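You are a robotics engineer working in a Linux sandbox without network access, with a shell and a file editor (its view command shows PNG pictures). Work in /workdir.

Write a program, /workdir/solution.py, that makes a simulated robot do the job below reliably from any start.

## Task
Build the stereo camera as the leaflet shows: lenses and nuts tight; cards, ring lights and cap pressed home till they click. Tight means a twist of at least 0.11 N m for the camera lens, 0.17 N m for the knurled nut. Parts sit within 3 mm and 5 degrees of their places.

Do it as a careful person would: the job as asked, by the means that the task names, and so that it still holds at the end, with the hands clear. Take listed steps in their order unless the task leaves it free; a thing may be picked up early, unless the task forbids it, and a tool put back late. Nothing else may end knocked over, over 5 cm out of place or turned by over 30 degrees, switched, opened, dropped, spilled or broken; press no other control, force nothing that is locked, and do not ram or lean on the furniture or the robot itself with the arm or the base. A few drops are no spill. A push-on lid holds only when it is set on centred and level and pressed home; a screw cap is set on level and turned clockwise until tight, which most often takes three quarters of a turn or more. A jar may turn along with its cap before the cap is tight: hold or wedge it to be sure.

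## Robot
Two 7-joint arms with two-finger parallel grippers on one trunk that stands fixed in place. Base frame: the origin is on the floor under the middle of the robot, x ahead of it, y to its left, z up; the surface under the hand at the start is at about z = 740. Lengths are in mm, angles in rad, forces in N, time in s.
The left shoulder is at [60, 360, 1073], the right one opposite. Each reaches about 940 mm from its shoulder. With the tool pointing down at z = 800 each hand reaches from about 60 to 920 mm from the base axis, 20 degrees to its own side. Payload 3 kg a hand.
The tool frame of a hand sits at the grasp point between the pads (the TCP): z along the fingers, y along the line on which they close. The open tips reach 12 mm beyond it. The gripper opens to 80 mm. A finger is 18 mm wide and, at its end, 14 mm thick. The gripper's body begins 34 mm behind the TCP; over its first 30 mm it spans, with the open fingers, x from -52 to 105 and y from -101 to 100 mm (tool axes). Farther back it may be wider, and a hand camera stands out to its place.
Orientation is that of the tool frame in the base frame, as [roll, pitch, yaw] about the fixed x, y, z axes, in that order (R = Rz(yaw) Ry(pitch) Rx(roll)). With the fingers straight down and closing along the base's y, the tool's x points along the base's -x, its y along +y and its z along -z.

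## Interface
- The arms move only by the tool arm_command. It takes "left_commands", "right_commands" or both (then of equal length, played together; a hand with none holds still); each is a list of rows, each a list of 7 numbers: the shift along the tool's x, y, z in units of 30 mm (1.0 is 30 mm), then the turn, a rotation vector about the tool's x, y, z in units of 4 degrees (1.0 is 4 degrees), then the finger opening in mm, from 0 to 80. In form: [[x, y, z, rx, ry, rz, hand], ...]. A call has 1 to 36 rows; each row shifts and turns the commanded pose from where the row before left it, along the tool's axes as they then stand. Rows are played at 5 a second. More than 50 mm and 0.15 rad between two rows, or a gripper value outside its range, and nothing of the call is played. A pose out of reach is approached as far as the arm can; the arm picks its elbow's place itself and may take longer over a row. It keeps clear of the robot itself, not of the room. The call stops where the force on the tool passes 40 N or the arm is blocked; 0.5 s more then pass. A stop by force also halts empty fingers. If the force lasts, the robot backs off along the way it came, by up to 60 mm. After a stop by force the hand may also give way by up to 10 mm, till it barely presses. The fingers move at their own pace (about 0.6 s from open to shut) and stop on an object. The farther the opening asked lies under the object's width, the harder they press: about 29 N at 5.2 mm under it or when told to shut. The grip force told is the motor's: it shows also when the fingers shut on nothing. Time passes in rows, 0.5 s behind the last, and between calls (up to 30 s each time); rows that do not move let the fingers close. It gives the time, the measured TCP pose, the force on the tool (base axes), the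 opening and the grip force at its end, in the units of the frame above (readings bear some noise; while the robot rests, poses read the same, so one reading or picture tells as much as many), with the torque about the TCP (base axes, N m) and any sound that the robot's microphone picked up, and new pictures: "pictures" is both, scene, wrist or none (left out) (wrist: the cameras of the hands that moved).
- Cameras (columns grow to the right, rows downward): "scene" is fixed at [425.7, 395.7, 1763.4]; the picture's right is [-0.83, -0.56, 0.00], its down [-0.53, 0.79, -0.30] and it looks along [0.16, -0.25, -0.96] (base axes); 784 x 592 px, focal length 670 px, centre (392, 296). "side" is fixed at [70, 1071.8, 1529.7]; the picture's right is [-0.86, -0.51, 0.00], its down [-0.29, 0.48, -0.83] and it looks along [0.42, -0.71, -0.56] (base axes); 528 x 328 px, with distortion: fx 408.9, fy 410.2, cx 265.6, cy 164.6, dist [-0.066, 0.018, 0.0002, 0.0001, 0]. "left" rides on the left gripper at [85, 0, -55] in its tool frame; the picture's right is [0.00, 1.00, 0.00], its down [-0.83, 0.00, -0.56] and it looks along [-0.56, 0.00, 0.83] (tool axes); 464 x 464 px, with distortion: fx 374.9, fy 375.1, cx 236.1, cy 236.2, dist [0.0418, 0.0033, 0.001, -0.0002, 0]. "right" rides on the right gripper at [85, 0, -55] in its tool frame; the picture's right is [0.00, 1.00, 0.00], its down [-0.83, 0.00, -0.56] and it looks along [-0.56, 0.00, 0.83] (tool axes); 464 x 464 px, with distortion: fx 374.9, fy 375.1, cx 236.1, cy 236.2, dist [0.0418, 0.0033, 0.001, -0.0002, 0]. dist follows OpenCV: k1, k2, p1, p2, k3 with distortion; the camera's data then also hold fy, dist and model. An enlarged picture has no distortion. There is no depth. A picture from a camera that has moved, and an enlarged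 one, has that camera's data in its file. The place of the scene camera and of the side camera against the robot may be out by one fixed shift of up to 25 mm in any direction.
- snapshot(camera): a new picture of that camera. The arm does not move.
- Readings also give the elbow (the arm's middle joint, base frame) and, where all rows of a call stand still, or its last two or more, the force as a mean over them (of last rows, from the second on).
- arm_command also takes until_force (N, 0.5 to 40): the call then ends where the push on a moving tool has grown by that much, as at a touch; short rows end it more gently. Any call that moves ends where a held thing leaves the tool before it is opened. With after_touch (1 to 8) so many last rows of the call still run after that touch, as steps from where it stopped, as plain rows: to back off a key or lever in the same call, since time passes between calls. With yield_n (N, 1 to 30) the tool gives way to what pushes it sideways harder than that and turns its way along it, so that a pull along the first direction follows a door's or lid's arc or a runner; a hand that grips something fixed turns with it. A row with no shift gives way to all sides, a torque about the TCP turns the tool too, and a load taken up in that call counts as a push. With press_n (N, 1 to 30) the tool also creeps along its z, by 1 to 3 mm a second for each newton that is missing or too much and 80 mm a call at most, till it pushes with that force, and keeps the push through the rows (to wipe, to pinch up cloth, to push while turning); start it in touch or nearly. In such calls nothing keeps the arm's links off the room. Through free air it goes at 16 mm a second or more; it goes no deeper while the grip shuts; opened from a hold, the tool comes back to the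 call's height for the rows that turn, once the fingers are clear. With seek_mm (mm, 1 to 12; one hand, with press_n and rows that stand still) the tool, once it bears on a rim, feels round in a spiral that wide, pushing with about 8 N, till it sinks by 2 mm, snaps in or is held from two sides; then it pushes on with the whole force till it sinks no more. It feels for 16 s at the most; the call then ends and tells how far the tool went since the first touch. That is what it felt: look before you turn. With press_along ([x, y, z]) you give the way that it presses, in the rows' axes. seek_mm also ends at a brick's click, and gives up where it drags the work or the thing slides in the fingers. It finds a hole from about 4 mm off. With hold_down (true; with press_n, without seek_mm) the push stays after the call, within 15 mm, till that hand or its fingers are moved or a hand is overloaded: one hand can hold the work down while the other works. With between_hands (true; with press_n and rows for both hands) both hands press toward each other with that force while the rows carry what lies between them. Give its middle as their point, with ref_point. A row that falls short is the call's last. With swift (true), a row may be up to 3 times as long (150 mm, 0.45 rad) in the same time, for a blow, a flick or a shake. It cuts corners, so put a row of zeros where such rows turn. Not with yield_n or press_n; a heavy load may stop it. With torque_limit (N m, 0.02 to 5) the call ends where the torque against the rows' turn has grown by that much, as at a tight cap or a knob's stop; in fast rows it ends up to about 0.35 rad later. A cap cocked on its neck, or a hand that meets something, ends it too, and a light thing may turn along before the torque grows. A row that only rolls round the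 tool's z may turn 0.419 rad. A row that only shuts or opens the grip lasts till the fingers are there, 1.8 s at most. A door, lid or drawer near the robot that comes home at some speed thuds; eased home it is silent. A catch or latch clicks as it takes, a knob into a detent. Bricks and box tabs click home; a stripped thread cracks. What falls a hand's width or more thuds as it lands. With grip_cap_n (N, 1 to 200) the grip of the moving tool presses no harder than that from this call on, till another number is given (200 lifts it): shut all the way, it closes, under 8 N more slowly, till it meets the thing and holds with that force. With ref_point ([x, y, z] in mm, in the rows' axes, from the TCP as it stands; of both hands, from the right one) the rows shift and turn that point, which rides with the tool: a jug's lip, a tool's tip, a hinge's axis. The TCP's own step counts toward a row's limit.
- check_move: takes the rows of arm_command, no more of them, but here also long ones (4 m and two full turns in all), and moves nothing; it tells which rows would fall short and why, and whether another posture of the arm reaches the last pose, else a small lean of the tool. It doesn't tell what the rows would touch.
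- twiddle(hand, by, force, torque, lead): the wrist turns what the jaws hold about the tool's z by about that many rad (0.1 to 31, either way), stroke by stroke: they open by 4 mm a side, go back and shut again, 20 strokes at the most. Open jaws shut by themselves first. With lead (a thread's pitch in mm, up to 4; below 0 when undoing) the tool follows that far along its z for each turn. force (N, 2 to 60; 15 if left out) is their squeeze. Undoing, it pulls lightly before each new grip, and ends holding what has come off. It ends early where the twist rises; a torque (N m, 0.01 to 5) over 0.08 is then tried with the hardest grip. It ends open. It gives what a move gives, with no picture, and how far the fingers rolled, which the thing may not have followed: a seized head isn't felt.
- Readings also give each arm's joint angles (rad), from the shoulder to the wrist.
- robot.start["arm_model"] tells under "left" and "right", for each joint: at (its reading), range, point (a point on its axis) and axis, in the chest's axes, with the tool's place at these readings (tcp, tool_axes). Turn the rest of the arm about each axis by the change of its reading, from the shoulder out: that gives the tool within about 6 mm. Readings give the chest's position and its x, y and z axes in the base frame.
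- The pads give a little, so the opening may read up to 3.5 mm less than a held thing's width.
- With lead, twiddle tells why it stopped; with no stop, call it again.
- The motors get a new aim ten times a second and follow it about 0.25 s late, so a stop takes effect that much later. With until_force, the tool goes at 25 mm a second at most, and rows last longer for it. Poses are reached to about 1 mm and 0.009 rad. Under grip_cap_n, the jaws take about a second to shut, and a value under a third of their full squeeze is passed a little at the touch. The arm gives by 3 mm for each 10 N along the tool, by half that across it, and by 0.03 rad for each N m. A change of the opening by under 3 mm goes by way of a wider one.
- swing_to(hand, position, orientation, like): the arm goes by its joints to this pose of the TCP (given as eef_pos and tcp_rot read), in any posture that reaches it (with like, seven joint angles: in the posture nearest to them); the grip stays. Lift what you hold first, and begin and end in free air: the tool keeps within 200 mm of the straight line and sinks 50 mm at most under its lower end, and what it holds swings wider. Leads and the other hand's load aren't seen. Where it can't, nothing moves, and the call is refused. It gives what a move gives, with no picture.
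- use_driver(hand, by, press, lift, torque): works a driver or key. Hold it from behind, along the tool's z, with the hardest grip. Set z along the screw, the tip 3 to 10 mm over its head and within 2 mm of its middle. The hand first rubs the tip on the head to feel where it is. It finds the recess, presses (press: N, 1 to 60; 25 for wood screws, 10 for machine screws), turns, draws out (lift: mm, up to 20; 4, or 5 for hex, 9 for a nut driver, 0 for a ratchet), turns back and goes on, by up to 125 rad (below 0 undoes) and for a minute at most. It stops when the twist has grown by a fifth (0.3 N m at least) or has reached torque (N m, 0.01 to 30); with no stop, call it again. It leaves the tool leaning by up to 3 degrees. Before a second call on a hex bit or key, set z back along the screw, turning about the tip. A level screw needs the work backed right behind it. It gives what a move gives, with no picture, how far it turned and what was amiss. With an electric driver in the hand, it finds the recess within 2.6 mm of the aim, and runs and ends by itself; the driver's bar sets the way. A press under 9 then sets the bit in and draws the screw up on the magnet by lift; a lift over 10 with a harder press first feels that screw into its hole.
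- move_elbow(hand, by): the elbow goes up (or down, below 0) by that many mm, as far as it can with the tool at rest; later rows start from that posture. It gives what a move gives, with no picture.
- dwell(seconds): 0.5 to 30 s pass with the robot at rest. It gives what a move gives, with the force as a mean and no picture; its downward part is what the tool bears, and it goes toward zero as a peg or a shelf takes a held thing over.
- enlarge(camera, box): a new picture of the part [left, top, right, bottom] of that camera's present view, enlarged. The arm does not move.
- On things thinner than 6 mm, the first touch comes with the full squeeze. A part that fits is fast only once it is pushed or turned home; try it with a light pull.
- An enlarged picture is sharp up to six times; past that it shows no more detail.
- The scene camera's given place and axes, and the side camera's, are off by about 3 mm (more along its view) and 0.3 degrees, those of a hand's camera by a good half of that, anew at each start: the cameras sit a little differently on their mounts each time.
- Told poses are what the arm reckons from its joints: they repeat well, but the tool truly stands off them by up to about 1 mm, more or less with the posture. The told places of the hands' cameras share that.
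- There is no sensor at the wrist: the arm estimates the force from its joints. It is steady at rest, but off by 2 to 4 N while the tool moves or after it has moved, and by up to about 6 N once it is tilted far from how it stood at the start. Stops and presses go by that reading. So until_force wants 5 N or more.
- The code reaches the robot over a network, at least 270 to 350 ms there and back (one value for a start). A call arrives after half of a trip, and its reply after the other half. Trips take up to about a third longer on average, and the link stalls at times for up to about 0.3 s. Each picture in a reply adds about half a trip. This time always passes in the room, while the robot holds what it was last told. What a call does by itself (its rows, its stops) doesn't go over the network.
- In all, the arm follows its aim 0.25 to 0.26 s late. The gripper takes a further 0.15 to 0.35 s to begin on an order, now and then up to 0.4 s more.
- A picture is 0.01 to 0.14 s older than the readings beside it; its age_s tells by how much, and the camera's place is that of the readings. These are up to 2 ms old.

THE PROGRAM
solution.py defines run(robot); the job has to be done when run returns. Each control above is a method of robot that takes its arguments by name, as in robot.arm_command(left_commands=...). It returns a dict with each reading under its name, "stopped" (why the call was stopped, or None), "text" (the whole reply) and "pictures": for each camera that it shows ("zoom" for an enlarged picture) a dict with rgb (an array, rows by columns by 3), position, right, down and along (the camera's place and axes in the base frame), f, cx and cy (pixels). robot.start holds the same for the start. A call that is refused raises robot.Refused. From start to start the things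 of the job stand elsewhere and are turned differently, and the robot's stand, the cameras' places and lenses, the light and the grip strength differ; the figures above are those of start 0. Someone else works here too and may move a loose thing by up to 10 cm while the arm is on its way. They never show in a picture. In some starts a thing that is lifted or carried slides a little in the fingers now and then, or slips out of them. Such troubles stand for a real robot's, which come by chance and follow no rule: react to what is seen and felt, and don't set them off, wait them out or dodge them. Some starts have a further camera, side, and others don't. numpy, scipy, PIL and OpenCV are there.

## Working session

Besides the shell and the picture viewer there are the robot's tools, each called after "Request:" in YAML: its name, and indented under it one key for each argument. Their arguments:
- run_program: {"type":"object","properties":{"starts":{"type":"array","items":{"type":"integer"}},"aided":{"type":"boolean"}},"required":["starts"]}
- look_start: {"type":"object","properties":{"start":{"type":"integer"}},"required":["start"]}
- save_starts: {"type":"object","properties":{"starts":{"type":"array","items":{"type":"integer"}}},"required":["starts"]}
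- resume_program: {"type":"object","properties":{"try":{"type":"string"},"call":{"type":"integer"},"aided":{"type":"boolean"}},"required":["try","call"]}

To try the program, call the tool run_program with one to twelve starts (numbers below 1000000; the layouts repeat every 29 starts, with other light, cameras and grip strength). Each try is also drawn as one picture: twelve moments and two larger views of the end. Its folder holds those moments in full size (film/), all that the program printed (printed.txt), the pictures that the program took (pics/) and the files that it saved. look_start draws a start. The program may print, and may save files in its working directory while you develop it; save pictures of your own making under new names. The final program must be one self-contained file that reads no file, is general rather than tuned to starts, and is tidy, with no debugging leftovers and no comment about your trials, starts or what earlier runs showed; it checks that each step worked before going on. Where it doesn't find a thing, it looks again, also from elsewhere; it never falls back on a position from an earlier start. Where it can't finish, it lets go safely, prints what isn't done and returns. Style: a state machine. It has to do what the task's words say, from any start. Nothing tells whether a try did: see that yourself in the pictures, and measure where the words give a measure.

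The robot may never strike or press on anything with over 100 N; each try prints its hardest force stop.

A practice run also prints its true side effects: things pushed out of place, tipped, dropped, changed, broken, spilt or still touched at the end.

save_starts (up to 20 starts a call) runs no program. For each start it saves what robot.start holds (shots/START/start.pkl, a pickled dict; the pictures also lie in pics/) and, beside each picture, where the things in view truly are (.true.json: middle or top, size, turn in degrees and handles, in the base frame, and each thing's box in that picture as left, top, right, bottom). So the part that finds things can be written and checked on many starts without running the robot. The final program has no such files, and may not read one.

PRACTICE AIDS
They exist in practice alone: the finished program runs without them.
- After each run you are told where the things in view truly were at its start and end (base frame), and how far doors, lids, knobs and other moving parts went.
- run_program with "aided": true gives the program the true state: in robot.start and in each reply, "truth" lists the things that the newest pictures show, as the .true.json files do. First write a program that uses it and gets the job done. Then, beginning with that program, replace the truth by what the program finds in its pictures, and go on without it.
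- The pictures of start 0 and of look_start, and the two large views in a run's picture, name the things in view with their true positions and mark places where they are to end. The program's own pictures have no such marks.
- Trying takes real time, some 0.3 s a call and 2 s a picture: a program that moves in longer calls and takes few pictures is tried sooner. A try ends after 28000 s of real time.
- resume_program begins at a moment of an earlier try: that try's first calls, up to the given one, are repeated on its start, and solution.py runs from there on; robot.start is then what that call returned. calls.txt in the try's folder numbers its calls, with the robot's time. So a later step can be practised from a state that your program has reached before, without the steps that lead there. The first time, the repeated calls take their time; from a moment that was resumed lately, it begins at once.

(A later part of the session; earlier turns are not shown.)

View /workdir/runs/015_start8/film.png

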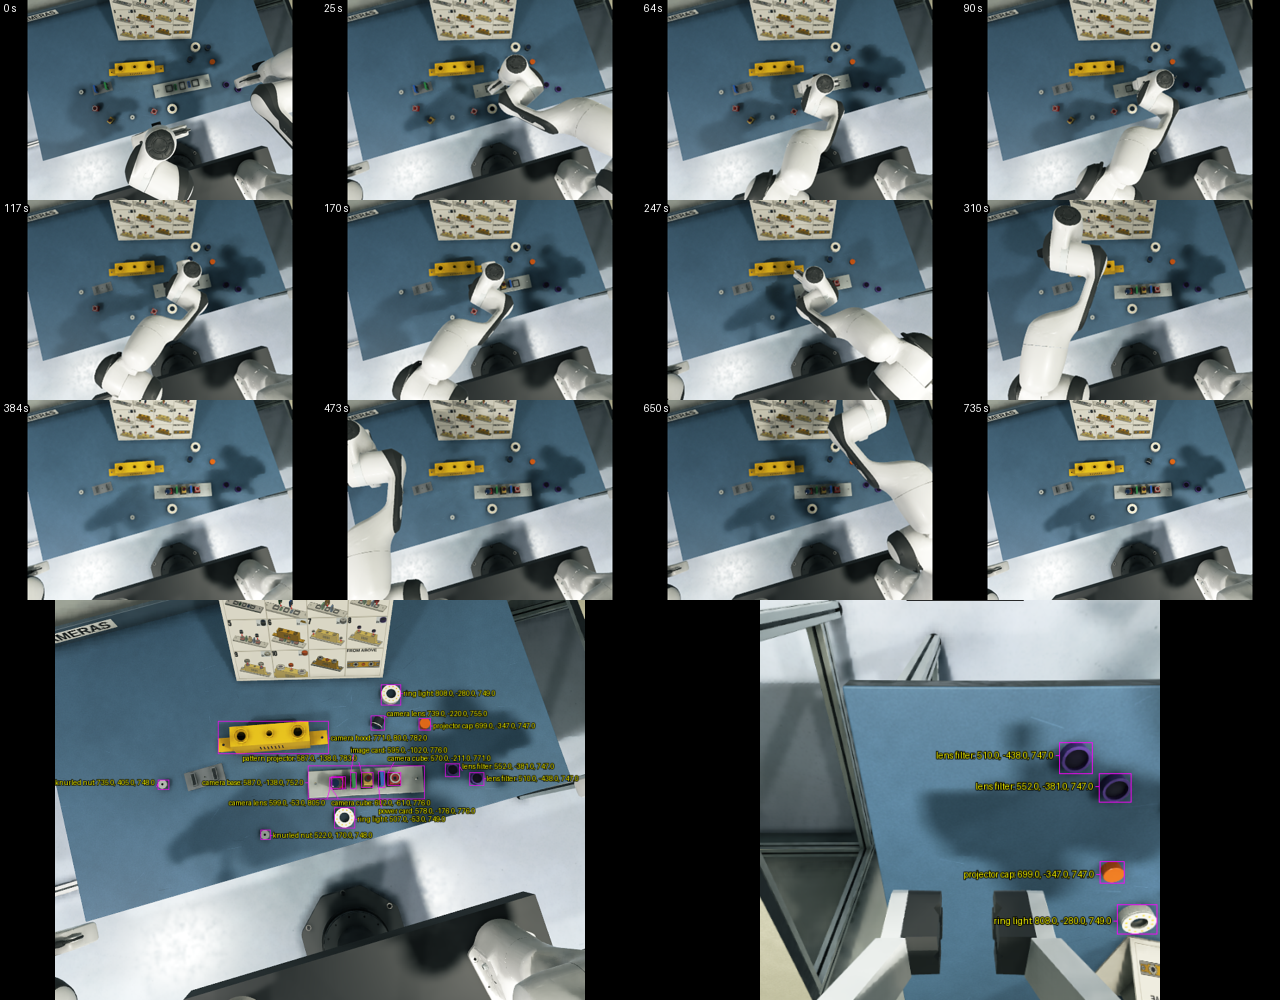

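```bash
cd /workdir && ls runs; grep -n -i "twiddle" runs/01[0-4]*/solution.py | cut -c1-200 | sort -u -t: -k3 | head; for d in runs/01[0-4]*; do grep -i -H "twid\|rolled\|twist" $d/log.txt 2>/dev/null | cut -c1-420 | head -14; done
```

```text
002_start0
003_start4
004_start0
005_start0
006_start0
007_start0
008_start0
009_start1
009_start11
009_start16
009_start2
009_start3
009_start4
009_start6
009_start8
011_start0
011_start116
011_start145
011_start29
011_start58
011_start87
012_start0
012_start116
012_start145
012_start29
012_start58
012_start87
013_start0
013_start116
013_start145
013_start29
013_start58
013_start87
014_start0
014_start11
014_start2
014_start8
015_start0
015_start11
015_start2
015_start8
runs/012_start0/solution.py:86:                r=robot.twiddle(hand='right',by=.6,force=15,torque=tq,lead=.75); R.show('twiddle %g'%tq,r); log(r['text'][-400:]); R.tr(*names)
runs/013_start116/solution.py:89:            r=robot.twiddle(hand='left',by=.5,force=min(42,tq*150),torque=tq); log(tq,[l for l in r['text'].split('\n') if l.startswith(('fing','stro','stop','heard'))
runs/013_start29/solution.py:89:            r=robot.twiddle(hand='left',by=.5,force=min(42,tq*150),torque=tq); log(tq,[l for l in r['text'].split('\n') if l.startswith(('fing','stro','stop','heard'))]
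runs/013_start0/solution.py:89:            r=robot.twiddle(hand='left',by=.5,force=min(42,tq*150),torque=tq); log(tq,[l for l in r['text'].split('\n') if l.startswith(('fing','stro','stop','heard'))])
runs/012_start29/log.txt:twiddle 0.11 0 t 102.4 [561.9, 257.0, 813.4] 46.2 F [0.87, -0.51, 1.6] T [0.18, 0.15, -0.02] w 46.2 0.0 q567 [-0.133, 1.124, 0.124] ['fingers rolled: 0.14', 'strokes: 2', 'stopped: the twist at the wrist rose to the torque asked for']
runs/012_start29/log.txt:fingers rolled: 0.14
runs/012_start29/log.txt:stopped: the twist at the wrist rose to the torque asked for
runs/012_start29/log.txt:twiddle 0.15 0 t 117.4 [562.1, 256.9, 813.5] 38.7 F [-0.82, -0.98, -1.5] T [0.06, -0.07, -0.17] w 45.6 0.0 q567 [-0.113, 1.121, 0.248] ['fingers rolled: 0.035', 'strokes: 2', 'stopped: the twist at the wrist rose to the torque asked for']
runs/012_start29/log.txt:fingers rolled: 0.035
runs/012_start29/log.txt:stopped: the twist at the wrist rose to the torque asked for
runs/012_start29/log.txt:twiddle 0.2 0 t 132.5 [562.2, 256.7, 813.4] 19.4 F [0.56, -0.12, -1.03] T [-0.02, -0.11, -0.04] w 45.3 0.1 q567 [-0.066, 1.119, 0.571] ['fingers rolled: 0.175', 'strokes: 2', 'stopped: the twist at the wrist rose to the torque asked for']
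runs/012_start29/log.txt:fingers rolled: 0.175
runs/012_start29/log.txt:stopped: the twist at the wrist rose to the torque asked for
runs/012_start29/log.txt:twiddle 0.3 0 t 141.1 [562.2, 256.2, 813.5] -15.2 F [-1.1, -1.31, 0.51] T [0.11, -0.2, -0.08] w 45.3 0.1 q567 [0.019, 1.122, 1.145] ['fingers rolled: 0.593', 'strokes: 1']
runs/012_start29/log.txt:fingers rolled: 0.593
runs/012_start29/log.txt:twiddle 0.45 0 t 149.6 [561.8, 256.0, 813.6] -49.4 F [0.22, 0.19, -1.0] T [-0.02, 0.06, -0.02] w 45.3 0.0 q567 [0.106, 1.121, 1.714] ['fingers rolled: 0.593', 'strokes: 1']
runs/012_start29/log.txt:fingers rolled: 0.593
runs/012_start29/log.txt:twiddle 0.7 0 t 165.0 [562.1, 255.7, 813.7] -22.6 F [0.75, -0.82, -0.26] T [0.03, 0.03, -0.04] w 45.3 0.1 q567 [0.035, 1.112, 1.269] ['fingers rolled: 0.593', 'strokes: 1']
runs/013_start29/log.txt:0.05 ['fingers rolled: 0.035', 'strokes: 2', 'stopped: the twist at the wrist rose to the torque asked for']
runs/013_start29/log.txt:0.08 ['fingers rolled: 0.0', 'strokes: 2', 'stopped: the twist at the wrist rose to the torque asked for']
runs/013_start29/log.txt:0.11 ['fingers rolled: 0.0', 'strokes: 2', 'stopped: the twist at the wrist rose to the torque asked for']
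runs/013_start29/log.txt:0.14 ['fingers rolled: 0.035', 'strokes: 2', 'stopped: the twist at the wrist rose to the torque asked for']
runs/013_start29/log.txt:0.17 ['fingers rolled: 0.017', 'strokes: 2', 'stopped: the twist at the wrist rose to the torque asked for']
runs/013_start29/log.txt:0.2 ['fingers rolled: 0.035', 'strokes: 2', 'stopped: the twist at the wrist rose to the torque asked for']
runs/013_start29/log.txt:0.25 ['fingers rolled: 0.035', 'strokes: 2', 'stopped: the twist at the wrist rose to the torque asked for']
runs/013_start29/log.txt:0.3 ['fingers rolled: 0.017', 'strokes: 2', 'stopped: the twist at the wrist rose to the torque asked for']
runs/013_start29/log.txt:0.4 ['fingers rolled: 0.506', 'strokes: 1']
```

```bash
cd /workdir && sed -n 45,100p runs/011_start0/solution.py | cut -c1-200; for s in 0 29 58; do echo "--- $s"; grep -A1 "^turn" runs/011_start$s/log.txt | cut -c1-330 | head -24; done
```

```text
        s.to(z=z,step=12).hold().hold(1,0).to(z=z+10).to(z=up).run('picked')
    def above(s,xy,z,yaw,tilt=0):
        s.to(*xy,None,yaw,tilt,step=70,turn=16).to(z=z).hold().run('above',swift=True)
    def rel(s,w,up=890):
        s.hold(1,w).to(z=up).run('released')
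def run(robot):
    v={494:0,464:1,481:2,557:3,542:4,493:5}[int(robot.start['left_eef_pos'][0])]
    L=Arm(robot,'left'); R=Arm(robot,'right')
    if v==5:
        L.pick((592,382),765,59,46); L.above(U(75),792,BY-90); L.to(z=770,step=3).run('touch',until_force=6); L.rel(46); L.to(450,500,1000).run()
        R.pick((605,-233),766,0,46); R.above(U(75),826,170); R.to(z=805,step=3).run('touch',until_force=6)
        for i in range(6):
            r=R.to(yaw=-70,turn=20).run('turn',torque_limit=0.08); R.tr('camera lens','base')
            if r['stopped']: break
            R.hold(1,38).to(yaw=170,turn=23).hold().hold(1,0).run('back')
        R.torque()
        for i in range(14):
            if R.q[3]<-70: R.hold(1,38).to(yaw=170,turn=23).hold().hold(1,0).run('back')
            R.to(yaw=R.q[3]-5,turn=3).hold().run('step'); R.torque(5); R.tr('camera lens','base','cube')
        return
    if v==4:
        L.pick(U(0),757,BY,80); L.above((500,150),770,BY-60); L.to(z=750,step=3).run('touch',until_force=8); L.rel(80); L.tr('base'); return
    L.pick((774,221),804,67,72,up=905); L.above(U(0),836,BY); L.to(z=810,step=4).run('touch',until_force=8); L.rel(72,900)
    if v==3:
        L.to(450,500,1000).run()
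        R.pick((702,-49),756,0,50); R.above(U(-75),860,0); robot.enlarge(camera='right',box=[126,200,346,420]); R.to(z=835,step=3).run('touch',until_force=6); R.rel(50); R.tr('filter','hood')
        R.pick((538,-28),756,0,70); R.above(U(-75),870,0); robot.enlarge(camera='right',box=[126,200,346,420]); R.to(z=835,step=3).run('touch',until_force=6)
        for i in range(8):
            r=R.to(z=R.q[2]-1.5).hold(2).run('step')
            if r['right_mean force'][2]>30: break
        R.rel(70,900); R.tr('light','hood','filter')
        R.pick((646,-2),756,0,46); R.above(U(0),865,0); robot.enlarge(camera='right',box=[126,200,346,420]); R.to(z=835,step=3).run('touch',until_force=6)
        for i in range(8):
            r=R.to(z=R.q[2]-1.5).hold(2).run('step')
            if r['right_mean force'][2]>30: break
        R.rel(46,900); R.tr('cap','hood'); return
    tilt=(-27,28,-27)[v]; mid=BY-180 if tilt<0 else BY
    L.pick((572,481),757,-90 if tilt<0 else 0,40,tilt); robot.enlarge(camera='left',box=[126,240,346,460])
    L.above(U(141),800,mid+20,tilt); robot.enlarge(camera='left',box=[126,200,346,420])
    L.to(z=770,step=3).run('touch',until_force=6); L.tr('nut')
    L.to(yaw=mid-40).run('turn',press_n=4); L.tr('nut')
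    hi=mid+40 if tilt<0 else mid+25
    for i in range(30):
        sw=v==2
        L.hold(1,33).to(yaw=hi,z=L.q[2]-0.2,turn=21 if sw else 8.4).hold().hold(1,0).run('back',swift=sw)
        r=L.to(yaw=mid-40,turn=8.4).run('turn',torque_limit=(0.2,0.15,0.3)[v])
        if i%3==0 or r['stopped']: L.tr('nut','base')
        if r['stopped'] and i>5: break
    L.torque()
    for i in range(10):
        if L.q[3]<mid-36: L.hold(1,33).to(yaw=hi).hold().hold(1,0).run('back')
        L.to(yaw=L.q[3]-4,turn=3).hold().run('step'); L.torque(5); L.tr('nut','base')
--- 0
turn 8 t 27.6 [562.2, 322.2, 779.5] -131.2 F [-1.4, -4.5, 4.8] T [0.19, -0.09, -0.18] w 23.7 28.7 q567 [-0.232, 0.817, -2.197] []
    truth [('ed nut', [562.0, 322.0, 771.0], 95.0, 0, 763.0), ('ed nut', [659.0, 308.0, 748.0], -15.0, 0, 740.0)]
--
turn 10 t 36.1 [562.0, 322.9, 779.1] -131.3 F [-2.6, -0.8, 1.5] T [0.17, -0.24, -0.19] w 24.2 29.0 q567 [-0.243, 0.817, -2.19] []
    truth [('a base', [558.0, 182.0, 752.0], 89.0, 0, 740.0), ('ed nut', [561.0, 322.0, 771.0], 15.0, 0, 763.0), ('ed nut', [659.0, 308.0, 748.0], -15.0, 0, 740.0)]
--
turn 10 t 43.8 [561.9, 322.7, 778.7] -131.2 F [-2.7, -1.5, 1.9] T [0.24, -0.22, -0.12] w 24.2 29.2 q567 [-0.25, 0.815, -2.185] []
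back 13 t 48.2 [561.6, 322.0, 779.1] -51.4 F [1.39, -2.21, -0.56] T [0.02, 0.25, 0.26] w 23.7 28.8 q567 [0.29, -0.087, -1.372] []
turn 10 t 51.1 [561.6, 322.8, 778.9] -131.2 F [-4.4, -2.4, 1.4] T [0.31, -0.2, -0.01] w 23.7 29.5 q567 [-0.255, 0.822, -2.182] []
back 13 t 55.4 [561.8, 322.7, 778.9] -51.4 F [-0.49, -2.17, 1.16] T [0.14, 0.15, 0.13] w 24.2 29.4 q567 [0.276, -0.091, -1.365] []
turn 10 t 58.2 [561.5, 322.8, 778.6] -131.2 F [-5.7, -2.0, 3.5] T [0.15, -0.23, 0.03] w 24.2 29.3 q567 [-0.262, 0.824, -2.176] []
    truth [('a base', [559.0, 183.0, 752.0], 89.0, 0, 740.0), ('ed nut', [562.0, 323.0, 770.0], 133.0, 0, 762.0), ('ed nut', [659.0, 308.0, 748.0], -15.0, 0, 740.0)]
--
turn 10 t 67.0 [561.7, 322.9, 778.5] -131.1 F [-3.3, 0.7, 0.4] T [0.21, -0.12, -0.12] w 24.2 28.9 q567 [-0.272, 0.827, -2.166] []
back 13 t 72.4 [562.1, 322.6, 780.3] -51.2 F [0.59, -0.15, 1.46] T [0.14, 0.02, 0.11] w 23.7 29.4 q567 [0.251, -0.091, -1.34] []
turn 10 t 75.2 [562.0, 322.8, 780.1] -131.4 F [-2.1, -2.5, 4.4] T [0.27, -0.22, 0.2] w 23.7 29.1 q567 [-0.279, 0.834, -2.164] []
back 13 t 79.7 [561.7, 322.6, 778.5] -51.4 F [0.9, -1.71, -0.56] T [0.24, 0.03, 0.16] w 24.2 28.5 q567 [0.234, -0.093, -1.332] []
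turn 10 t 82.6 [562.2, 322.5, 778.3] -131.1 F [-0.3, -3.0, -1.1] T [0.41, 0.09, -0.38] w 24.2 28.6 q567 [-0.286, 0.824, -2.155] []
    truth [('a base', [559.0, 182.0, 752.0], 89.0, 0, 740.0), ('ed nut', [562.0, 322.0, 769.0], -107.0, 0, 761.0), ('ed nut', [659.0, 308.0, 748.0], -15.0, 0, 740.0)]
--
turn 10 t 90.6 [562.0, 322.4, 778.9] -131.2 F [-2.5, -0.9, -0.7] T [0.36, -0.22, -0.12] w 24.2 29.2 q567 [-0.295, 0.829, -2.154] []
back 13 t 95.3 [562.1, 322.3, 779.4] -51.3 F [0.46, -1.47, 0.21] T [-0.09, 0.01, 0.08] w 23.7 29.4 q567 [0.216, -0.099, -1.311] []
turn 10 t 98.1 [561.8, 322.4, 779.2] -131.3 F [-3.9, -0.8, 0.8] T [0.23, -0.26, -0.04] w 23.7 28.8 q567 [-0.305, 0.831, -2.147] []
back 13 t 102.8 [562.5, 322.7, 778.5] -51.0 F [1.59, -0.83, 0.76] T [0.17, 0.1, -0.09] w 23.9 29.2 q567 [0.199, -0.098, -1.295] []
--- 29
turn 8 t 27.4 [561.3, 322.1, 778.9] 48.7 F [-2.8, -2.0, 3.0] T [0.44, -0.14, 0.04] w 23.6 42.1 q567 [0.396, 0.874, 0.51] []
    truth [('ed nut', [561.0, 322.0, 771.0], -175.0, 0, 763.0), ('ed nut', [659.0, 308.0, 748.0], -15.0, 0, 740.0)]
--
turn 8 t 34.9 [561.2, 322.4, 778.1] 58.0 F [-2.8, -0.4, -0.1] T [0.22, 0.01, 0.37] w 23.6 42.1 q567 [0.489, 0.812, 0.578] ['stopped in row 8 (left hand): the torque grew by the amount asked; the commanded pose is now the measured one']
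    truth [('a base', [559.0, 182.0, 752.0], 89.0, 0, 740.0), ('ed nut', [561.0, 322.0, 771.0], 130.0, 0, 763.0), ('ed nut', [659.0, 308.0, 748.0], -15.0, 0, 740.0)]
--
turn 8 t 41.8 [560.8, 322.5, 777.6] 48.7 F [-0.5, -2.0, -0.8] T [0.33, 0.07, -0.02] w 23.6 41.9 q567 [0.4, 0.869, 0.506] []
back 11 t 46.1 [561.0, 322.0, 778.2] 113.9 F [-1.51, 0.95, 0.54] T [-0.04, 0.07, 0.13] w 23.6 41.6 q567 [1.213, 0.358, 0.857] []
turn 8 t 48.5 [560.9, 322.4, 778.0] 48.7 F [-2.7, 0.3, 1.3] T [0.08, 0.01, 0.25] w 23.6 42.0 q567 [0.403, 0.873, 0.504] []
back 11 t 52.6 [561.1, 322.1, 778.4] 113.9 F [-2.24, -0.05, 0.2] T [0.18, -0.15, 0.26] w 23.9 42.3 q567 [1.197, 0.367, 0.876] []
turn 8 t 55.0 [561.3, 322.5, 778.2] 49.0 F [-4.5, 0.6, 1.0] T [0.28, -0.2, 0.09] w 23.9 41.9 q567 [0.401, 0.874, 0.513] []
    truth [('a base', [559.0, 183.0, 752.0], 89.0, 0, 740.0), ('ed nut', [561.0, 323.0, 770.0], -64.0, 0, 762.0), ('ed nut', [659.0, 308.0, 748.0], -15.0, 0, 740.0)]
--
turn 8 t 62.1 [561.4, 322.5, 777.9] 48.7 F [-2.8, -1.0, 0.7] T [0.3, 0.12, 0.21] w 24.2 41.6 q567 [0.403, 0.871, 0.506] []
back 11 t 66.2 [561.3, 322.6, 778.1] 113.9 F [-1.52, 0.81, 0.14] T [0.1, 0.09, -0.19] w 24.2 42.0 q567 [1.194, 0.347, 0.871] []
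turn 8 t 68.6 [560.8, 322.6, 778.2] 60.2 F [-2.6, -0.8, 0.4] T [0.23, -0.24, 0.08] w 24.2 41.7 q567 [0.501, 0.798, 0.602] ['stopped in row 8 (left hand): the torque grew by the amount asked; the commanded pose is now the measured one']
    truth [('a base', [559.0, 183.0, 752.0], 89.0, 0, 740.0), ('ed nut', [561.0, 323.0, 770.0], 178.0, 0, 762.0), ('ed nut', [659.0, 308.0, 748.0], -15.0, 0, 740.0)]
--
turn 8 t 75.5 [560.6, 322.8, 777.6] 49.0 F [-2.2, 1.6, 0.6] T [0.16, 0.09, 0.19] w 23.9 42.3 q567 [0.394, 0.862, 0.515] []
    truth [('a base', [559.0, 183.0, 752.0], 89.0, 0, 740.0), ('ed nut', [561.0, 323.0, 770.0], 115.0, 0, 762.0), ('ed nut', [659.0, 308.0, 748.0], -15.0, 0, 740.0)]
--
turn 8 t 82.5 [560.7, 322.8, 778.3] 49.0 F [-4.5, -0.3, 0.4] T [0.24, -0.18, 0.25] w 23.9 42.3 q567 [0.393, 0.866, 0.52] []
back 11 t 86.8 [560.7, 323.2, 778.3] 114.0 F [-3.07, 0.35, 0.08] T [-0.02, -0.11, 0.1] w 23.9 41.2 q567 [1.192, 0.361, 0.878] []
turn 8 t 89.3 [560.6, 322.9, 778.1] 48.9 F [-4.4, 1.3, 0.7] T [0.13, -0.25, 0.21] w 23.9 42.0 q567 [0.396, 0.869, 0.515] []
--- 58
turn 8 t 29.3 [563.6, 322.7, 781.8] -131.5 F [0.0, -1.0, 6.1] T [0.19, -0.1, -0.11] w 23.8 34.9 q567 [-0.229, 0.826, -2.203] []
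    truth [('ed nut', [563.0, 324.0, 773.0], 96.0, 0, 765.0), ('ed nut', [658.0, 309.0, 748.0], -15.0, 0, 740.0)]
--
turn 10 t 36.5 [563.3, 322.6, 779.5] -131.4 F [-0.7, -0.4, 0.9] T [0.36, -0.17, -0.15] w 23.2 35.0 q567 [-0.239, 0.82, -2.194] []
    truth [('a base', [559.0, 181.0, 752.0], 89.0, 0, 740.0), ('ed nut', [568.0, 329.0, 771.0], 16.0, 55, 753.0), ('ed nut', [658.0, 309.0, 748.0], -15.0, 0, 740.0)]
--
turn 10 t 43.4 [562.9, 322.5, 779.7] -131.3 F [-0.2, -0.4, 2.4] T [0.26, -0.12, -0.03] w 0.0 25.8 q567 [-0.246, 0.82, -2.187] []
back 7 t 46.5 [563.0, 322.7, 780.6] -51.2 F [0.3, -0.2, -0.84] T [0.15, -0.19, -0.09] w 0.0 26.7 q567 [0.286, -0.093, -1.368] []
turn 10 t 49.4 [563.1, 322.7, 780.1] -131.5 F [0.3, 1.6, 0.6] T [0.03, 0.04, 0.06] w 0.0 27.2 q567 [-0.25, 0.817, -2.192] []
back 7 t 52.5 [563.0, 322.8, 780.6] -51.1 F [1.07, 0.58, -0.21] T [0.02, 0.15, -0.15] w 0.0 27.0 q567 [0.283, -0.098, -1.37] []
turn 10 t 55.6 [562.4, 322.5, 779.5] -131.3 F [-0.4, 0.3, -0.5] T [0.1, -0.08, -0.04] w 0.0 27.3 q567 [-0.257, 0.819, -2.182] []
    truth [('a base', [559.0, 181.0, 752.0], 89.0, 0, 740.0), ('ed nut', [567.0, 362.0, 748.0], -109.0, 180, 740.0), ('ed nut', [658.0, 309.0, 748.0], -15.0, 0, 740.0)]
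--
turn 10 t 62.2 [563.2, 322.5, 779.5] -131.7 F [0.0, 0.5, 0.2] T [-0.03, -0.04, 0.14] w 0.0 27.0 q567 [-0.267, 0.822, -2.182] []
back 7 t 65.5 [562.2, 323.2, 780.2] -51.5 F [1.94, 0.25, -0.23] T [0.1, 0.09, -0.29] w 0.0 27.7 q567 [0.255, -0.093, -1.351] []
turn 10 t 68.6 [562.7, 322.5, 779.4] -131.4 F [0.5, -1.7, 0.3] T [0.4, 0.02, -0.17] w 0.0 27.2 q567 [-0.278, 0.824, -2.169] []
back 7 t 71.7 [562.8, 323.0, 779.7] -51.2 F [0.96, 0.49, 0.0] T [0.04, 0.06, -0.11] w 0.0 27.0 q567 [0.239, -0.096, -1.332] []
turn 10 t 74.7 [562.9, 322.7, 779.9] -131.3 F [-0.4, 0.6, 0.3] T [0.14, -0.13, -0.14] w 0.0 27.8 q567 [-0.288, 0.833, -2.159] []
    truth [('a base', [559.0, 181.0, 752.0], 89.0, 0, 740.0), ('ed nut', [567.0, 362.0, 748.0], -109.0, 180, 740.0), ('ed nut', [658.0, 309.0, 748.0], -15.0, 0, 740.0)]
--
turn 10 t 81.5 [562.8, 322.7, 780.3] -131.5 F [0.2, -1.0, -0.1] T [0.14, 0.04, -0.22] w 0.0 27.1 q567 [-0.298, 0.829, -2.157] []
back 7 t 84.9 [562.3, 322.7, 780.0] -51.5 F [1.49, 1.3, 0.37] T [-0.07, 0.14, -0.17] w 0.0 27.1 q567 [0.201, -0.096, -1.306] []
turn 10 t 87.7 [562.4, 322.8, 779.6] -131.7 F [-0.3, -0.8, 1.3] T [0.37, -0.22, -0.08] w 0.0 27.0 q567 [-0.307, 0.826, -2.154] []
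back 7 t 91.0 [562.5, 322.8, 779.8] -51.1 F [1.41, 0.93, 0.4] T [0.27, 0.17, -0.06] w 0.0 27.3 q567 [0.192, -0.103, -1.293] []
```

```bash
cd /workdir && for s in 0 145; do echo "--- $s"; grep -n "torque grew" runs/011_start$s/log.txt | cut -c1-200; done; grep -c "^turn" runs/011_start0/log.txt; tail -42 runs/011_start0/log.txt | cut -c1-200 | head -30; echo; grep -A1 "^turn" runs/011_start145/log.txt | cut -c1-260 | head -20
```

```text
--- 0
--- 145
14:turn 12 t 38.2 [561.3, 255.6, 813.5] -70.7 F [0.2, -0.8, -1.9] T [-0.17, 0.07, 0.01] w 28.9 25.8 q567 [0.11, 1.136, 2.087] ['stopped in row 12 (right hand): the torque grew by the amount asked; the
31
turn 10 t 228.5 [561.6, 322.5, 778.8] -131.1 F [-1.7, -1.3, 1.0] T [0.4, 0.06, -0.07] w 24.2 29.2 q567 [-0.534, 0.894, -1.993] []
back 13 t 232.8 [562.2, 322.2, 779.0] -51.0 F [0.23, -2.09, 0.04] T [0.14, 0.22, 0.18] w 23.5 29.1 q567 [-0.176, -0.094, -0.984] []
turn 10 t 235.6 [562.7, 324.2, 779.8] -130.9 F [-1.0, -0.5, 2.4] T [0.46, 0.02, 0.1] w 23.7 29.0 q567 [-0.546, 0.899, -1.984] []
back 13 t 240.2 [561.9, 322.4, 779.0] -51.1 F [0.64, -1.97, 0.21] T [0.1, 0.12, 0.09] w 24.2 29.2 q567 [-0.236, -0.096, -0.937] []
turn 10 t 243.0 [562.4, 323.9, 780.0] -130.9 F [-1.1, 0.3, 3.8] T [0.56, -0.06, 0.24] w 23.7 28.7 q567 [-0.576, 0.913, -1.965] []
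    truth [('a base', [558.0, 183.0, 752.0], 89.0, 0, 740.0), ('ed nut', [562.0, 323.0, 765.0], 127.0, 0, 757.0), ('ed nut', [659.0, 308.0, 748.0], -15.0, 0, 740.0)]
back 13 t 247.9 [562.7, 322.3, 778.9] -51.1 F [1.98, -1.05, -0.15] T [0.01, 0.5, -0.11] w 24.2 28.9 q567 [-0.257, -0.099, -0.92] []
turn 10 t 250.7 [563.1, 324.0, 780.0] -130.9 F [1.8, 0.2, 3.3] T [0.32, -0.12, 0.06] w 23.5 28.6 q567 [-0.588, 0.916, -1.958] []
back 13 t 255.5 [561.9, 322.3, 778.8] -51.0 F [-0.42, -2.61, 0.68] T [0.24, 0.35, 0.02] w 24.2 29.3 q567 [-0.271, -0.099, -0.901] []
turn 10 t 258.3 [563.3, 323.8, 779.9] -131.0 F [0.7, 0.1, 0.8] T [0.19, -0.2, 0.12] w 23.5 28.9 q567 [-0.593, 0.922, -1.955] []
    Tz -0.04 0.039
back 13 t 273.7 [561.5, 322.0, 779.1] -51.0 F [0.4, -2.79, 0.91] T [0.21, 0.22, 0.05] w 23.9 29.0 q567 [-0.318, -0.098, -0.864] []
step 3 t 275.2 [562.0, 322.8, 779.4] -54.9 F [1.1, -1.3, 0.2] T [0.22, 0.44, 0.2] w 23.9 29.2 q567 [-0.354, -0.042, -0.913] []
    Tz 0.154 0.09
    truth [('a base', [558.0, 182.0, 752.0], 88.0, 0, 740.0), ('ed nut', [563.0, 322.0, 765.0], 125.0, 0, 757.0), ('ed nut', [659.0, 308.0, 748.0], -15.0, 0, 740.0)]
step 3 t 284.1 [562.5, 323.0, 779.5] -59.0 F [-0.6, 0.7, 0.8] T [0.37, -0.07, 0.21] w 23.9 29.0 q567 [-0.389, 0.017, -0.965] []
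    Tz 0.118 0.032
    truth [('a base', [558.0, 181.0, 752.0], 88.0, 0, 740.0), ('ed nut', [563.0, 321.0, 765.0], 124.0, 0, 757.0), ('ed nut', [659.0, 308.0, 748.0], -15.0, 0, 740.0)]
step 3 t 293.0 [562.2, 323.4, 779.5] -62.9 F [-1.0, 1.5, 1.4] T [0.38, 0.05, 0.38] w 23.7 29.4 q567 [-0.417, 0.061, -1.016] []
    Tz 0.25 0.054
    truth [('a base', [558.0, 181.0, 752.0], 88.0, 0, 740.0), ('ed nut', [563.0, 321.0, 765.0], 124.0, 0, 757.0), ('ed nut', [659.0, 308.0, 748.0], -15.0, 0, 740.0)]
step 3 t 301.8 [562.2, 323.5, 779.7] -67.1 F [-0.8, 2.5, 3.2] T [0.19, -0.07, 0.23] w 23.5 29.0 q567 [-0.443, 0.115, -1.079] []
    Tz -0.004 0.096
    truth [('a base', [558.0, 181.0, 752.0], 88.0, 0, 740.0), ('ed nut', [563.0, 321.0, 765.0], 124.0, 0, 757.0), ('ed nut', [659.0, 308.0, 748.0], -15.0, 0, 740.0)]
step 3 t 310.5 [562.4, 323.3, 779.8] -71.0 F [0.7, 2.0, 2.2] T [0.39, -0.04, 0.18] w 23.5 28.9 q567 [-0.461, 0.175, -1.133] []
    Tz 0.142 0.024
    truth [('a base', [558.0, 181.0, 752.0], 88.0, 0, 740.0), ('ed nut', [563.0, 321.0, 765.0], 124.0, 0, 757.0), ('ed nut', [659.0, 308.0, 748.0], -15.0, 0, 740.0)]
step 3 t 319.4 [562.5, 322.9, 779.7] -74.6 F [1.7, -1.8, 2.9] T [0.39, -0.1, 0.47] w 23.7 28.8 q567 [-0.478, 0.222, -1.183] []
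    Tz 0.104 0.087
    truth [('a base', [558.0, 181.0, 752.0], 88.0, 0, 740.0), ('ed nut', [563.0, 321.0, 765.0], 124.0, 0, 757.0), ('ed nut', [659.0, 308.0, 748.0], -15.0, 0, 740.0)]

turn 12 t 28.9 [561.7, 255.6, 813.5] -69.7 F [0.2, -0.3, -1.2] T [-0.04, 0.02, 0.01] w 29.2 26.4 q567 [0.079, 1.122, 2.079] []
    truth [('a base', [559.0, 181.0, 752.0], 89.0, 0, 740.0), ('a lens', [561.0, 255.0, 803.0], -135.0, 1, 787.0)]
--
turn 12 t 38.2 [561.3, 255.6, 813.5] -70.7 F [0.2, -0.8, -1.9] T [-0.17, 0.07, 0.01] w 28.9 25.8 q567 [0.11, 1.136, 2.087] ['stopped in row 12 (right hand): the torque grew by the amount asked; the commanded pose is now the measured one']
    truth [('a base', [559.0, 181.0, 752.0], 89.0, 0, 740.0), ('a lens', [560.0, 256.0, 802.0], -15.0, 1, 786.0)]
```

```bash
cd /workdir && sed -n 45,110p runs/013_start0/solution.py | cut -c1-220; for s in 0 29; do echo "--- $s"; tail -40 runs/013_start$s/log.txt | cut -c1-200 | grep -v "^back" ; done
```

```text
        s.to(z=z,step=12).hold().hold(1,0).to(z=z+10).to(z=up).run('picked')
    def above(s,xy,z,yaw,tilt=0):
        s.to(*xy,None,yaw,tilt,step=70,turn=16).to(z=z).hold().run('above',swift=True)
    def rel(s,w,up=890):
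        s.hold(1,w).to(z=up).run('released')
def where(A,name,xy):
    r=A.r.snapshot(camera=A.h)
    c=[t for t in r['truth'] if name in t['name']]
    t=min(c,key=lambda t:np.linalg.norm(np.array(t['centre'][:2])-xy)); return np.array(t['centre'][:2],float)
def pick2(A,name,xy,z,yaw,w,tilt=0,up=880):
    A.to(z=max(A.q[2],up),step=80).to(*xy,up+10,yaw,0,step=80,turn=18,g=w).run('look',swift=True)
    p=where(A,name,np.array(xy)); A.pick(p,z,yaw,w,tilt,up)
def short(A,r,*names):
    h=A.h
    log('   ',r['t'],'yaw',round(A.yaw(r),1),'z',r[h+'_eef_pos'][2],'Tz',r[h+'_wrist_torque'][2],'F',r[h+'_wrist_force'],'w',r[h+'_grip_width'],r[h+'_grip_force'],
      [(t['name'][-4:],t['centre'],t['yaw']) for t in r.get('truth',[]) if any(n in t['name'] for n in names) and np.linalg.norm(np.array(t['centre'][:2])-A.q[:2])<(170 if 'base' in t['name'] else 20)],[l for l in r['tex
def quiet(A,*names,**kw):
    rows,A.rows=A.rows,[]
    r=A.r.arm_command(**{A.h+'_commands':rows},pictures='wrist',**kw); short(A,r,*names); return r
def tighten(A,hi,wopen,names,caps=(5,10,16,200),n=7,step=8):
    for cap in caps:
        log('cap',cap)
        A.hold(1,wopen).to(yaw=hi).hold().run('back')
        A.hold(1,0).hold(3); quiet(A,*names,grip_cap_n=cap)
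        for i in range(n):
            A.to(yaw=A.q[3]-step,turn=4).hold(); quiet(A,*names)
    A.hold(1,wopen); quiet(A,*names)

def run(robot):
    v={494:0,464:1,481:2,557:3,542:4,493:5}[int(robot.start['left_eef_pos'][0])]
    L=Arm(robot,'left'); R=Arm(robot,'right'); names=('nut','base')
    if v==1:
        for val in (0.004,0.0004,0.006,0.014,-0.024):
            r=robot.arm_command(right_commands=[[0,0,val,0,0,val*10,80]]*34+[[0]*6+[80]]*2); log('round',val,val*34*30,r['right_eef_pos'],r['right_tcp_rot'])
        pick2(L,'nut',(572,481),753,60,40)
        L.above(U(141)+[.5,0],800,100); L.to(z=770,step=3).run('touch',until_force=6); L.tr('nut')
        L.to(yaw=-20).run('turn',press_n=4); L.tr('nut'); L.to(z=772)
        L.rows=[]; L.q[2]=L.r.dwell(seconds=.5)['left_eef_pos'][2]; L.hold(1,32).to(z=772).run('z')
        for k in range(8):
            L.hold(1,32).to(yaw=100,turn=23).hold(1,0).hold(2).to(yaw=-140,turn=23).hold(); quiet(L,*names,grip_cap_n=200 if k<7 else 3)
        for k in range(3):
            L.hold(1,32).to(yaw=0,turn=23).hold(1,0).hold(2).to(yaw=-60,turn=6).hold(); quiet(L,*names,grip_cap_n=3)
        L.hold(1,32).to(yaw=60,turn=23).run('back',grip_cap_n=200)
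        for tq in (.05,.08,.11,.14,.17,.2,.25,.3,.4):
            r=robot.twiddle(hand='left',by=.5,force=min(42,tq*150),torque=tq); log(tq,[l for l in r['text'].split('\n') if l.startswith(('fing','stro','stop','heard'))]); L.tr('nut')
        return
    pick2(L,'hood',(774,221),804,67,72,up=905); L.above(U(0),836,BY); L.to(z=810,step=4).run('touch',until_force=8); L.rel(72,900)
    tilt=-27; mid=BY-180
    pick2(L,'nut',(572,481),756,-90,40,tilt)
    L.above(U(141)+[.5,0],800,mid+35,tilt)
    L.to(z=770,step=3).run('touch',until_force=6); L.tr('nut')
    L.to(yaw=mid-35).run('turn',press_n=4); L.tr('nut')
    z0=L.q[2]
    L.hold(1,32).to(yaw=mid+35,turn=21).hold(1,0).to(yaw=mid-35,turn=21).hold()
    quiet(L,*names,swift=True)
    L.hold(1,31).to(yaw=mid,z=775).hold(); quiet(L,*names)
    c=L.q[:2].copy(); e=down(mid)[:2,0]; y=down(mid)[:2,1]; c0=c.copy(); c=c+e*2
    half,side,n,hold,per={0:(7,4.3,7,1,4),2:(8,4.3,8,0,6),3:(9,5,18,0,9),4:(10,4.6,7,0,4),5:(7,3.8,7,0,6)}[v]
    for k in range(28//per+1):
        for i in range(per):
            L.to(*(c-e*half+y*side),step=99).to(*(c+e*half+y*side),step=n).hold(hold).to(*(c+e*half-y*side),step=99).to(*(c-e*half-y*side),step=n).hold(hold)
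        quiet(L,*names)
    L.to(*c0).hold(); quiet(L,*names)
    for k in range(4):
        L.hold(1,32).to(yaw=mid+30,turn=21).hold(1,0).run('back',swift=True)
        L.to(yaw=mid-30,turn=6); quiet(L,*names)
--- 0
look 6 t 2.0 [773.8, 220.8, 915.9] 67.0 F [-1.9, -1.8, 0.4] T [0.31, -0.22, 0.15] w 72.0 0.0 q567 [-0.01, 1.011, 1.368] []
over 3 t 4.0 [774.8, 221.1, 832.5] 66.8 F [-2.1, -0.8, 2.1] T [0.09, -0.22, 0.09] w 72.0 0.0 q567 [-0.007, 0.873, 1.363] []
picked 8 t 7.2 [774.1, 221.3, 906.2] 66.8 F [-0.9, -1.3, -2.2] T [0.27, 0.04, 0.17] w 53.8 29.3 q567 [0.0, 0.991, 1.36] []
above 7 t 9.6 [558.4, 181.7, 836.5] 88.8 F [-0.2, -1.3, -1.0] T [0.06, 0.06, 0.08] w 53.8 29.0 q567 [0.026, 0.497, 1.876] []
touch 7 t 11.4 [558.9, 180.5, 825.6] 88.8 F [0.4, -2.5, -0.9] T [0.24, 0.02, 0.0] w 53.8 29.2 q567 [0.03, 0.475, 1.873] ["stopped in row 5 (left hand): the force on the tool changed by as much as was 
released 3 t 13.2 [559.2, 181.2, 900.8] 88.8 F [-0.4, -0.3, -0.2] T [0.02, -0.1, 0.03] w 72.0 0.1 q567 [0.017, 0.642, 1.88] []
look 11 t 16.2 [572.1, 481.6, 890.9] -90.3 F [-1.0, -2.2, -0.1] T [0.09, 0.01, -0.03] w 39.8 0.1 q567 [-0.023, 0.62, -1.792] []
over 5 t 18.7 [571.8, 481.8, 782.0] -90.1 F [-0.7, -1.5, -1.0] T [0.07, 0.02, 0.0] w 39.8 0.0 q567 [0.539, 0.709, -2.377] []
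picked 9 t 21.9 [571.9, 481.5, 881.5] -90.1 F [-0.8, -1.8, -0.6] T [0.13, 0.12, 0.01] w 23.9 29.0 q567 [0.497, 0.885, -2.281] []
above 6 t 24.2 [562.2, 322.4, 801.5] -56.3 F [-0.6, 0.6, -0.1] T [-0.09, -0.06, -0.05] w 23.7 28.8 q567 [1.18, 0.218, -2.098] []
touch 10 t 26.8 [562.4, 323.3, 779.8] -56.4 F [-0.2, -2.1, -0.3] T [0.31, 0.11, 0.05] w 23.7 28.8 q567 [1.23, 0.178, -2.176] ["stopped in row 9 (left hand): the force on the tool changed by as much as
    truth [('ed nut', [563.0, 322.0, 771.0], 167.0, 0, 763.0), ('ed nut', [659.0, 308.0, 748.0], -15.0, 0, 740.0)]
turn 9 t 30.0 [563.0, 323.1, 779.6] -126.4 F [1.0, -3.3, 7.2] T [0.37, -0.06, -0.12] w 23.7 29.2 q567 [0.312, 0.796, -2.503] []
    truth [('ed nut', [562.0, 322.0, 771.0], 97.0, 0, 763.0), ('ed nut', [659.0, 308.0, 748.0], -15.0, 0, 740.0)]
    35.5 yaw -126.3 z 778.3 Tz -0.23 F [-3.2, -5.5, 1.1] w 24.2 28.6 [('base', [558.0, 181.0, 752.0], 89.0), (' nut', [561.0, 321.0, 771.0], 26.0)] []
    38.4 yaw -91.2 z 773.5 Tz 0.23 F [-1.0, -1.2, 0.9] w 31.3 0.1 [('base', [558.0, 181.0, 752.0], 89.0), (' nut', [561.0, 321.0, 771.0], 25.0)] []
    45.8 yaw -91.3 z 774.3 Tz -0.08 F [1.3, 1.5, 0.0] w 31.5 1.0 [('base', [559.0, 181.0, 752.0], 89.0), (' nut', [562.0, 321.0, 770.0], 178.0)] []
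    53.2 yaw -91.3 z 774.0 Tz 0.15 F [1.5, -0.9, -0.2] w 31.5 1.0 [('base', [558.0, 181.0, 752.0], 89.0), (' nut', [561.0, 321.0, 769.0], -4.0)] []
    60.7 yaw -91.3 z 773.5 Tz 0.05 F [-0.7, -1.7, 0.8] w 31.5 0.9 [('base', [559.0, 181.0, 752.0], 89.0), (' nut', [561.0, 321.0, 769.0], 144.0)] []
    68.2 yaw -91.3 z 774.0 Tz 0.02 F [-0.2, -1.9, 0.8] w 31.5 0.8 [('base', [559.0, 182.0, 752.0], 89.0), (' nut', [562.0, 322.0, 768.0], -71.0)] []
    75.7 yaw -91.3 z 773.8 Tz 0.12 F [2.0, -1.0, 0.0] w 31.5 1.1 [('base', [558.0, 182.0, 752.0], 89.0), (' nut', [561.0, 322.0, 768.0], 79.0)] []
    83.1 yaw -91.3 z 774.1 Tz -0.3 F [3.7, -3.0, -1.0] w 31.7 1.8 [('base', [558.0, 182.0, 752.0], 89.0), (' nut', [562.0, 322.0, 767.0], -109.0)] []
    90.5 yaw -91.3 z 773.8 Tz -0.05 F [-0.1, -1.2, -2.5] w 31.5 0.7 [('base', [559.0, 182.0, 752.0], 89.0), (' nut', [562.0, 322.0, 767.0], 73.0)] []
    98.0 yaw -91.3 z 773.4 Tz -0.1 F [-0.3, -0.5, -0.6] w 31.3 0.7 [('base', [558.0, 182.0, 752.0], 89.0), (' nut', [562.0, 322.0, 766.0], -157.0)] []
    99.3 yaw -91.3 z 773.2 Tz -0.03 F [-0.1, -2.0, -0.5] w 31.3 0.1 [('base', [558.0, 182.0, 752.0], 89.0), (' nut', [562.0, 322.0, 766.0], -157.0)] []
    104.3 yaw -121.4 z 774.4 Tz 0.02 F [-1.7, -2.0, 3.1] w 24.2 28.8 [('base', [559.0, 182.0, 752.0], 89.0), (' nut', [562.0, 322.0, 766.0], 143.0)] []
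    110.2 yaw -121.4 z 773.9 Tz -0.19 F [-2.7, -1.7, 1.0] w 24.2 29.3 [('base', [558.0, 182.0, 752.0], 89.0), (' nut', [561.0, 322.0, 766.0], 82.0)] []
    115.7 yaw -121.5 z 774.4 Tz -0.04 F [-2.2, -3.6, 4.2] w 23.9 29.2 [('base', [559.0, 182.0, 752.0], 89.0), (' nut', [562.0, 322.0, 766.0], 21.0)] []
    121.8 yaw -121.2 z 773.8 Tz 0.02 F [-1.5, 0.5, -0.2] w 24.2 29.5 [('base', [558.0, 182.0, 752.0], 89.0), (' nut', [561.0, 322.0, 765.0], -38.0)] []
    124.5 yaw -91.3 z 798.5 Tz -0.21 F [-0.7, -1.8, -0.1] w 32.2 0.0 [('base', [558.0, 182.0, 752.0], 89.0), (' nut', [561.0, 322.0, 765.0], -38.0)] []
--- 29
round -0.024 -24.48 [579.0, -165.0, 1062.7] [-3.141, 0.002, 3.131]
look 5 t 42.0 [572.2, 481.1, 890.7] 60.1 F [-2.6, -0.8, 0.4] T [0.13, -0.38, 0.0] w 40.0 0.1 q567 [0.023, 0.627, 0.799] []
over 4 t 44.3 [571.8, 481.0, 778.0] 59.9 F [-4.0, -0.3, -0.1] T [-0.07, -0.39, 0.05] w 40.0 0.1 q567 [0.047, 0.377, 0.778] []
picked 9 t 47.6 [571.7, 481.0, 880.1] 59.9 F [-3.7, 1.0, -0.3] T [-0.21, -0.5, 0.03] w 23.6 42.0 q567 [0.028, 0.593, 0.794] []
above 6 t 49.6 [562.1, 321.8, 800.3] 100.1 F [-1.3, 0.7, -0.8] T [-0.11, -0.16, 0.16] w 23.6 41.9 q567 [0.047, 0.375, 1.787] []
touch 10 t 52.5 [561.9, 321.9, 775.4] 100.1 F [-3.3, 0.6, 1.5] T [0.1, -0.3, 0.21] w 23.6 41.8 q567 [0.056, 0.326, 1.782] ["stopped in row 10 (left hand): the force on the tool changed by as much as w
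    truth [('ed nut', [562.0, 321.0, 771.0], 176.0, 0, 763.0), ('ed nut', [659.0, 308.0, 748.0], -15.0, 0, 740.0)]
turn 15 t 56.9 [562.4, 321.0, 775.1] -20.3 F [-1.2, -2.6, 3.5] T [0.07, -0.21, 0.13] w 23.6 42.0 q567 [-0.442, 0.363, 0.038] []
    truth [('ed nut', [562.0, 321.0, 771.0], 56.0, 0, 763.0), ('ed nut', [659.0, 308.0, 748.0], -15.0, 0, 740.0)]
z 2 t 60.4 [562.2, 321.2, 770.3] -20.3 F [-3.1, -0.3, 0.2] T [0.05, -0.44, 0.07] w 31.6 0.0 q567 [-0.449, 0.353, 0.044] []
    66.4 yaw -140.1 z 770.0 Tz 0.04 F [-1.8, -0.9, 0.4] w 23.9 41.9 [('base', [559.0, 182.0, 752.0], 89.0), (' nut', [563.0, 322.0, 770.0], 175.0)] []
    74.1 yaw -140.1 z 770.3 Tz -0.01 F [-4.1, -1.9, 0.1] w 23.9 41.6 [('base', [559.0, 182.0, 752.0], 89.0), (' nut', [563.0, 322.0, 769.0], -65.0)] []
    82.5 yaw -139.8 z 770.2 Tz 0.11 F [-1.9, -2.7, -0.4] w 23.6 41.9 [('base', [559.0, 182.0, 753.0], 89.0), (' nut', [563.0, 322.0, 769.0], 55.0)] []
    90.0 yaw -140.1 z 770.7 Tz 0.1 F [-4.4, -1.3, 1.7] w 23.6 41.6 [('base', [559.0, 181.0, 752.0], 89.0), (' nut', [562.0, 321.0, 768.0], 175.0)] []
    97.5 yaw -140.2 z 770.7 Tz 0.12 F [-3.8, 0.1, 0.6] w 23.6 41.9 [('base', [559.0, 182.0, 752.0], 89.0), (' nut', [563.0, 322.0, 767.0], -65.0)] []
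    105.3 yaw -140.2 z 770.8 Tz 0.05 F [-2.8, -0.3, 1.4] w 23.6 41.8 [('base', [559.0, 181.0, 752.0], 89.0), (' nut', [562.0, 321.0, 767.0], 55.0)] []
    113.0 yaw -140.1 z 771.1 Tz -0.08 F [-4.5, -2.1, 1.1] w 23.6 42.0 [('base', [559.0, 182.0, 752.0], 89.0), (' nut', [563.0, 322.0, 766.0], 175.0)] []
    122.2 yaw -140.2 z 771.4 Tz 0.05 F [-5.0, -2.6, 1.5] w 24.2 4.3 [('base', [559.0, 181.0, 752.0], 89.0), (' nut', [562.0, 321.0, 765.0], -65.0)] []
    129.7 yaw -60.1 z 771.2 Tz 0.11 F [-5.8, -1.6, 1.0] w 24.8 5.4 [('base', [559.0, 182.0, 752.0], 89.0), (' nut', [562.0, 322.0, 765.0], -125.0)] []
    136.9 yaw -59.9 z 771.0 Tz 0.04 F [-4.8, -0.7, 3.1] w 24.5 3.5 [('base', [559.0, 182.0, 752.0], 89.0), (' nut', [562.0, 322.0, 765.0], -159.0)] []
    144.0 yaw -60.2 z 770.6 Tz 0.06 F [-1.2, 0.3, -1.3] w 24.5 3.7 [('base', [559.0, 182.0, 752.0], 89.0), (' nut', [562.0, 322.0, 765.0], -160.0)] []
0.05 ['fingers rolled: 0.035', 'strokes: 2', 'stopped: the twist at the wrist rose to the torque asked for']
    truth [('ed nut', [562.0, 322.0, 765.0], -166.0, 0, 757.0), ('ed nut', [659.0, 308.0, 748.0], -15.0, 0, 740.0)]
0.08 ['fingers rolled: 0.0', 'strokes: 2', 'stopped: the twist at the wrist rose to the torque asked for']
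    truth [('ed nut', [562.0, 322.0, 765.0], -167.0, 0, 757.0), ('ed nut', [659.0, 308.0, 748.0], -15.0, 0, 740.0)]
0.11 ['fingers rolled: 0.0', 'strokes: 2', 'stopped: the twist at the wrist rose to the torque asked for']
    truth [('ed nut', [562.0, 322.0, 765.0], -169.0, 0, 757.0), ('ed nut', [659.0, 308.0, 748.0], -15.0, 0, 740.0)]
0.14 ['fingers rolled: 0.035', 'strokes: 2', 'stopped: the twist at the wrist rose to the torque asked for']
    truth [('ed nut', [562.0, 322.0, 765.0], -170.0, 0, 757.0), ('ed nut', [659.0, 308.0, 748.0], -15.0, 0, 740.0)]
0.17 ['fingers rolled: 0.017', 'strokes: 2', 'stopped: the twist at the wrist rose to the torque asked for']
    truth [('ed nut', [562.0, 322.0, 765.0], -175.0, 0, 757.0), ('ed nut', [659.0, 308.0, 748.0], -15.0, 0, 740.0)]
0.2 ['fingers rolled: 0.035', 'strokes: 2', 'stopped: the twist at the wrist rose to the torque asked for']
    truth [('ed nut', [562.0, 322.0, 765.0], -180.0, 0, 757.0), ('ed nut', [659.0, 308.0, 748.0], -15.0, 0, 740.0)]
0.25 ['fingers rolled: 0.035', 'strokes: 2', 'stopped: the twist at the wrist rose to the torque asked for']
    truth [('ed nut', [562.0, 322.0, 765.0], 177.0, 0, 757.0), ('ed nut', [659.0, 308.0, 748.0], -15.0, 0, 740.0)]
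0.3 ['fingers rolled: 0.017', 'strokes: 2', 'stopped: the twist at the wrist rose to the torque asked for']
    truth [('ed nut', [562.0, 322.0, 765.0], 177.0, 0, 757.0), ('ed nut', [659.0, 308.0, 748.0], -15.0, 0, 740.0)]
0.4 ['fingers rolled: 0.506', 'strokes: 1']
    truth [('ed nut', [561.0, 322.0, 765.0], 177.0, 0, 757.0), ('ed nut', [659.0, 308.0, 748.0], -15.0, 0, 740.0)]
```

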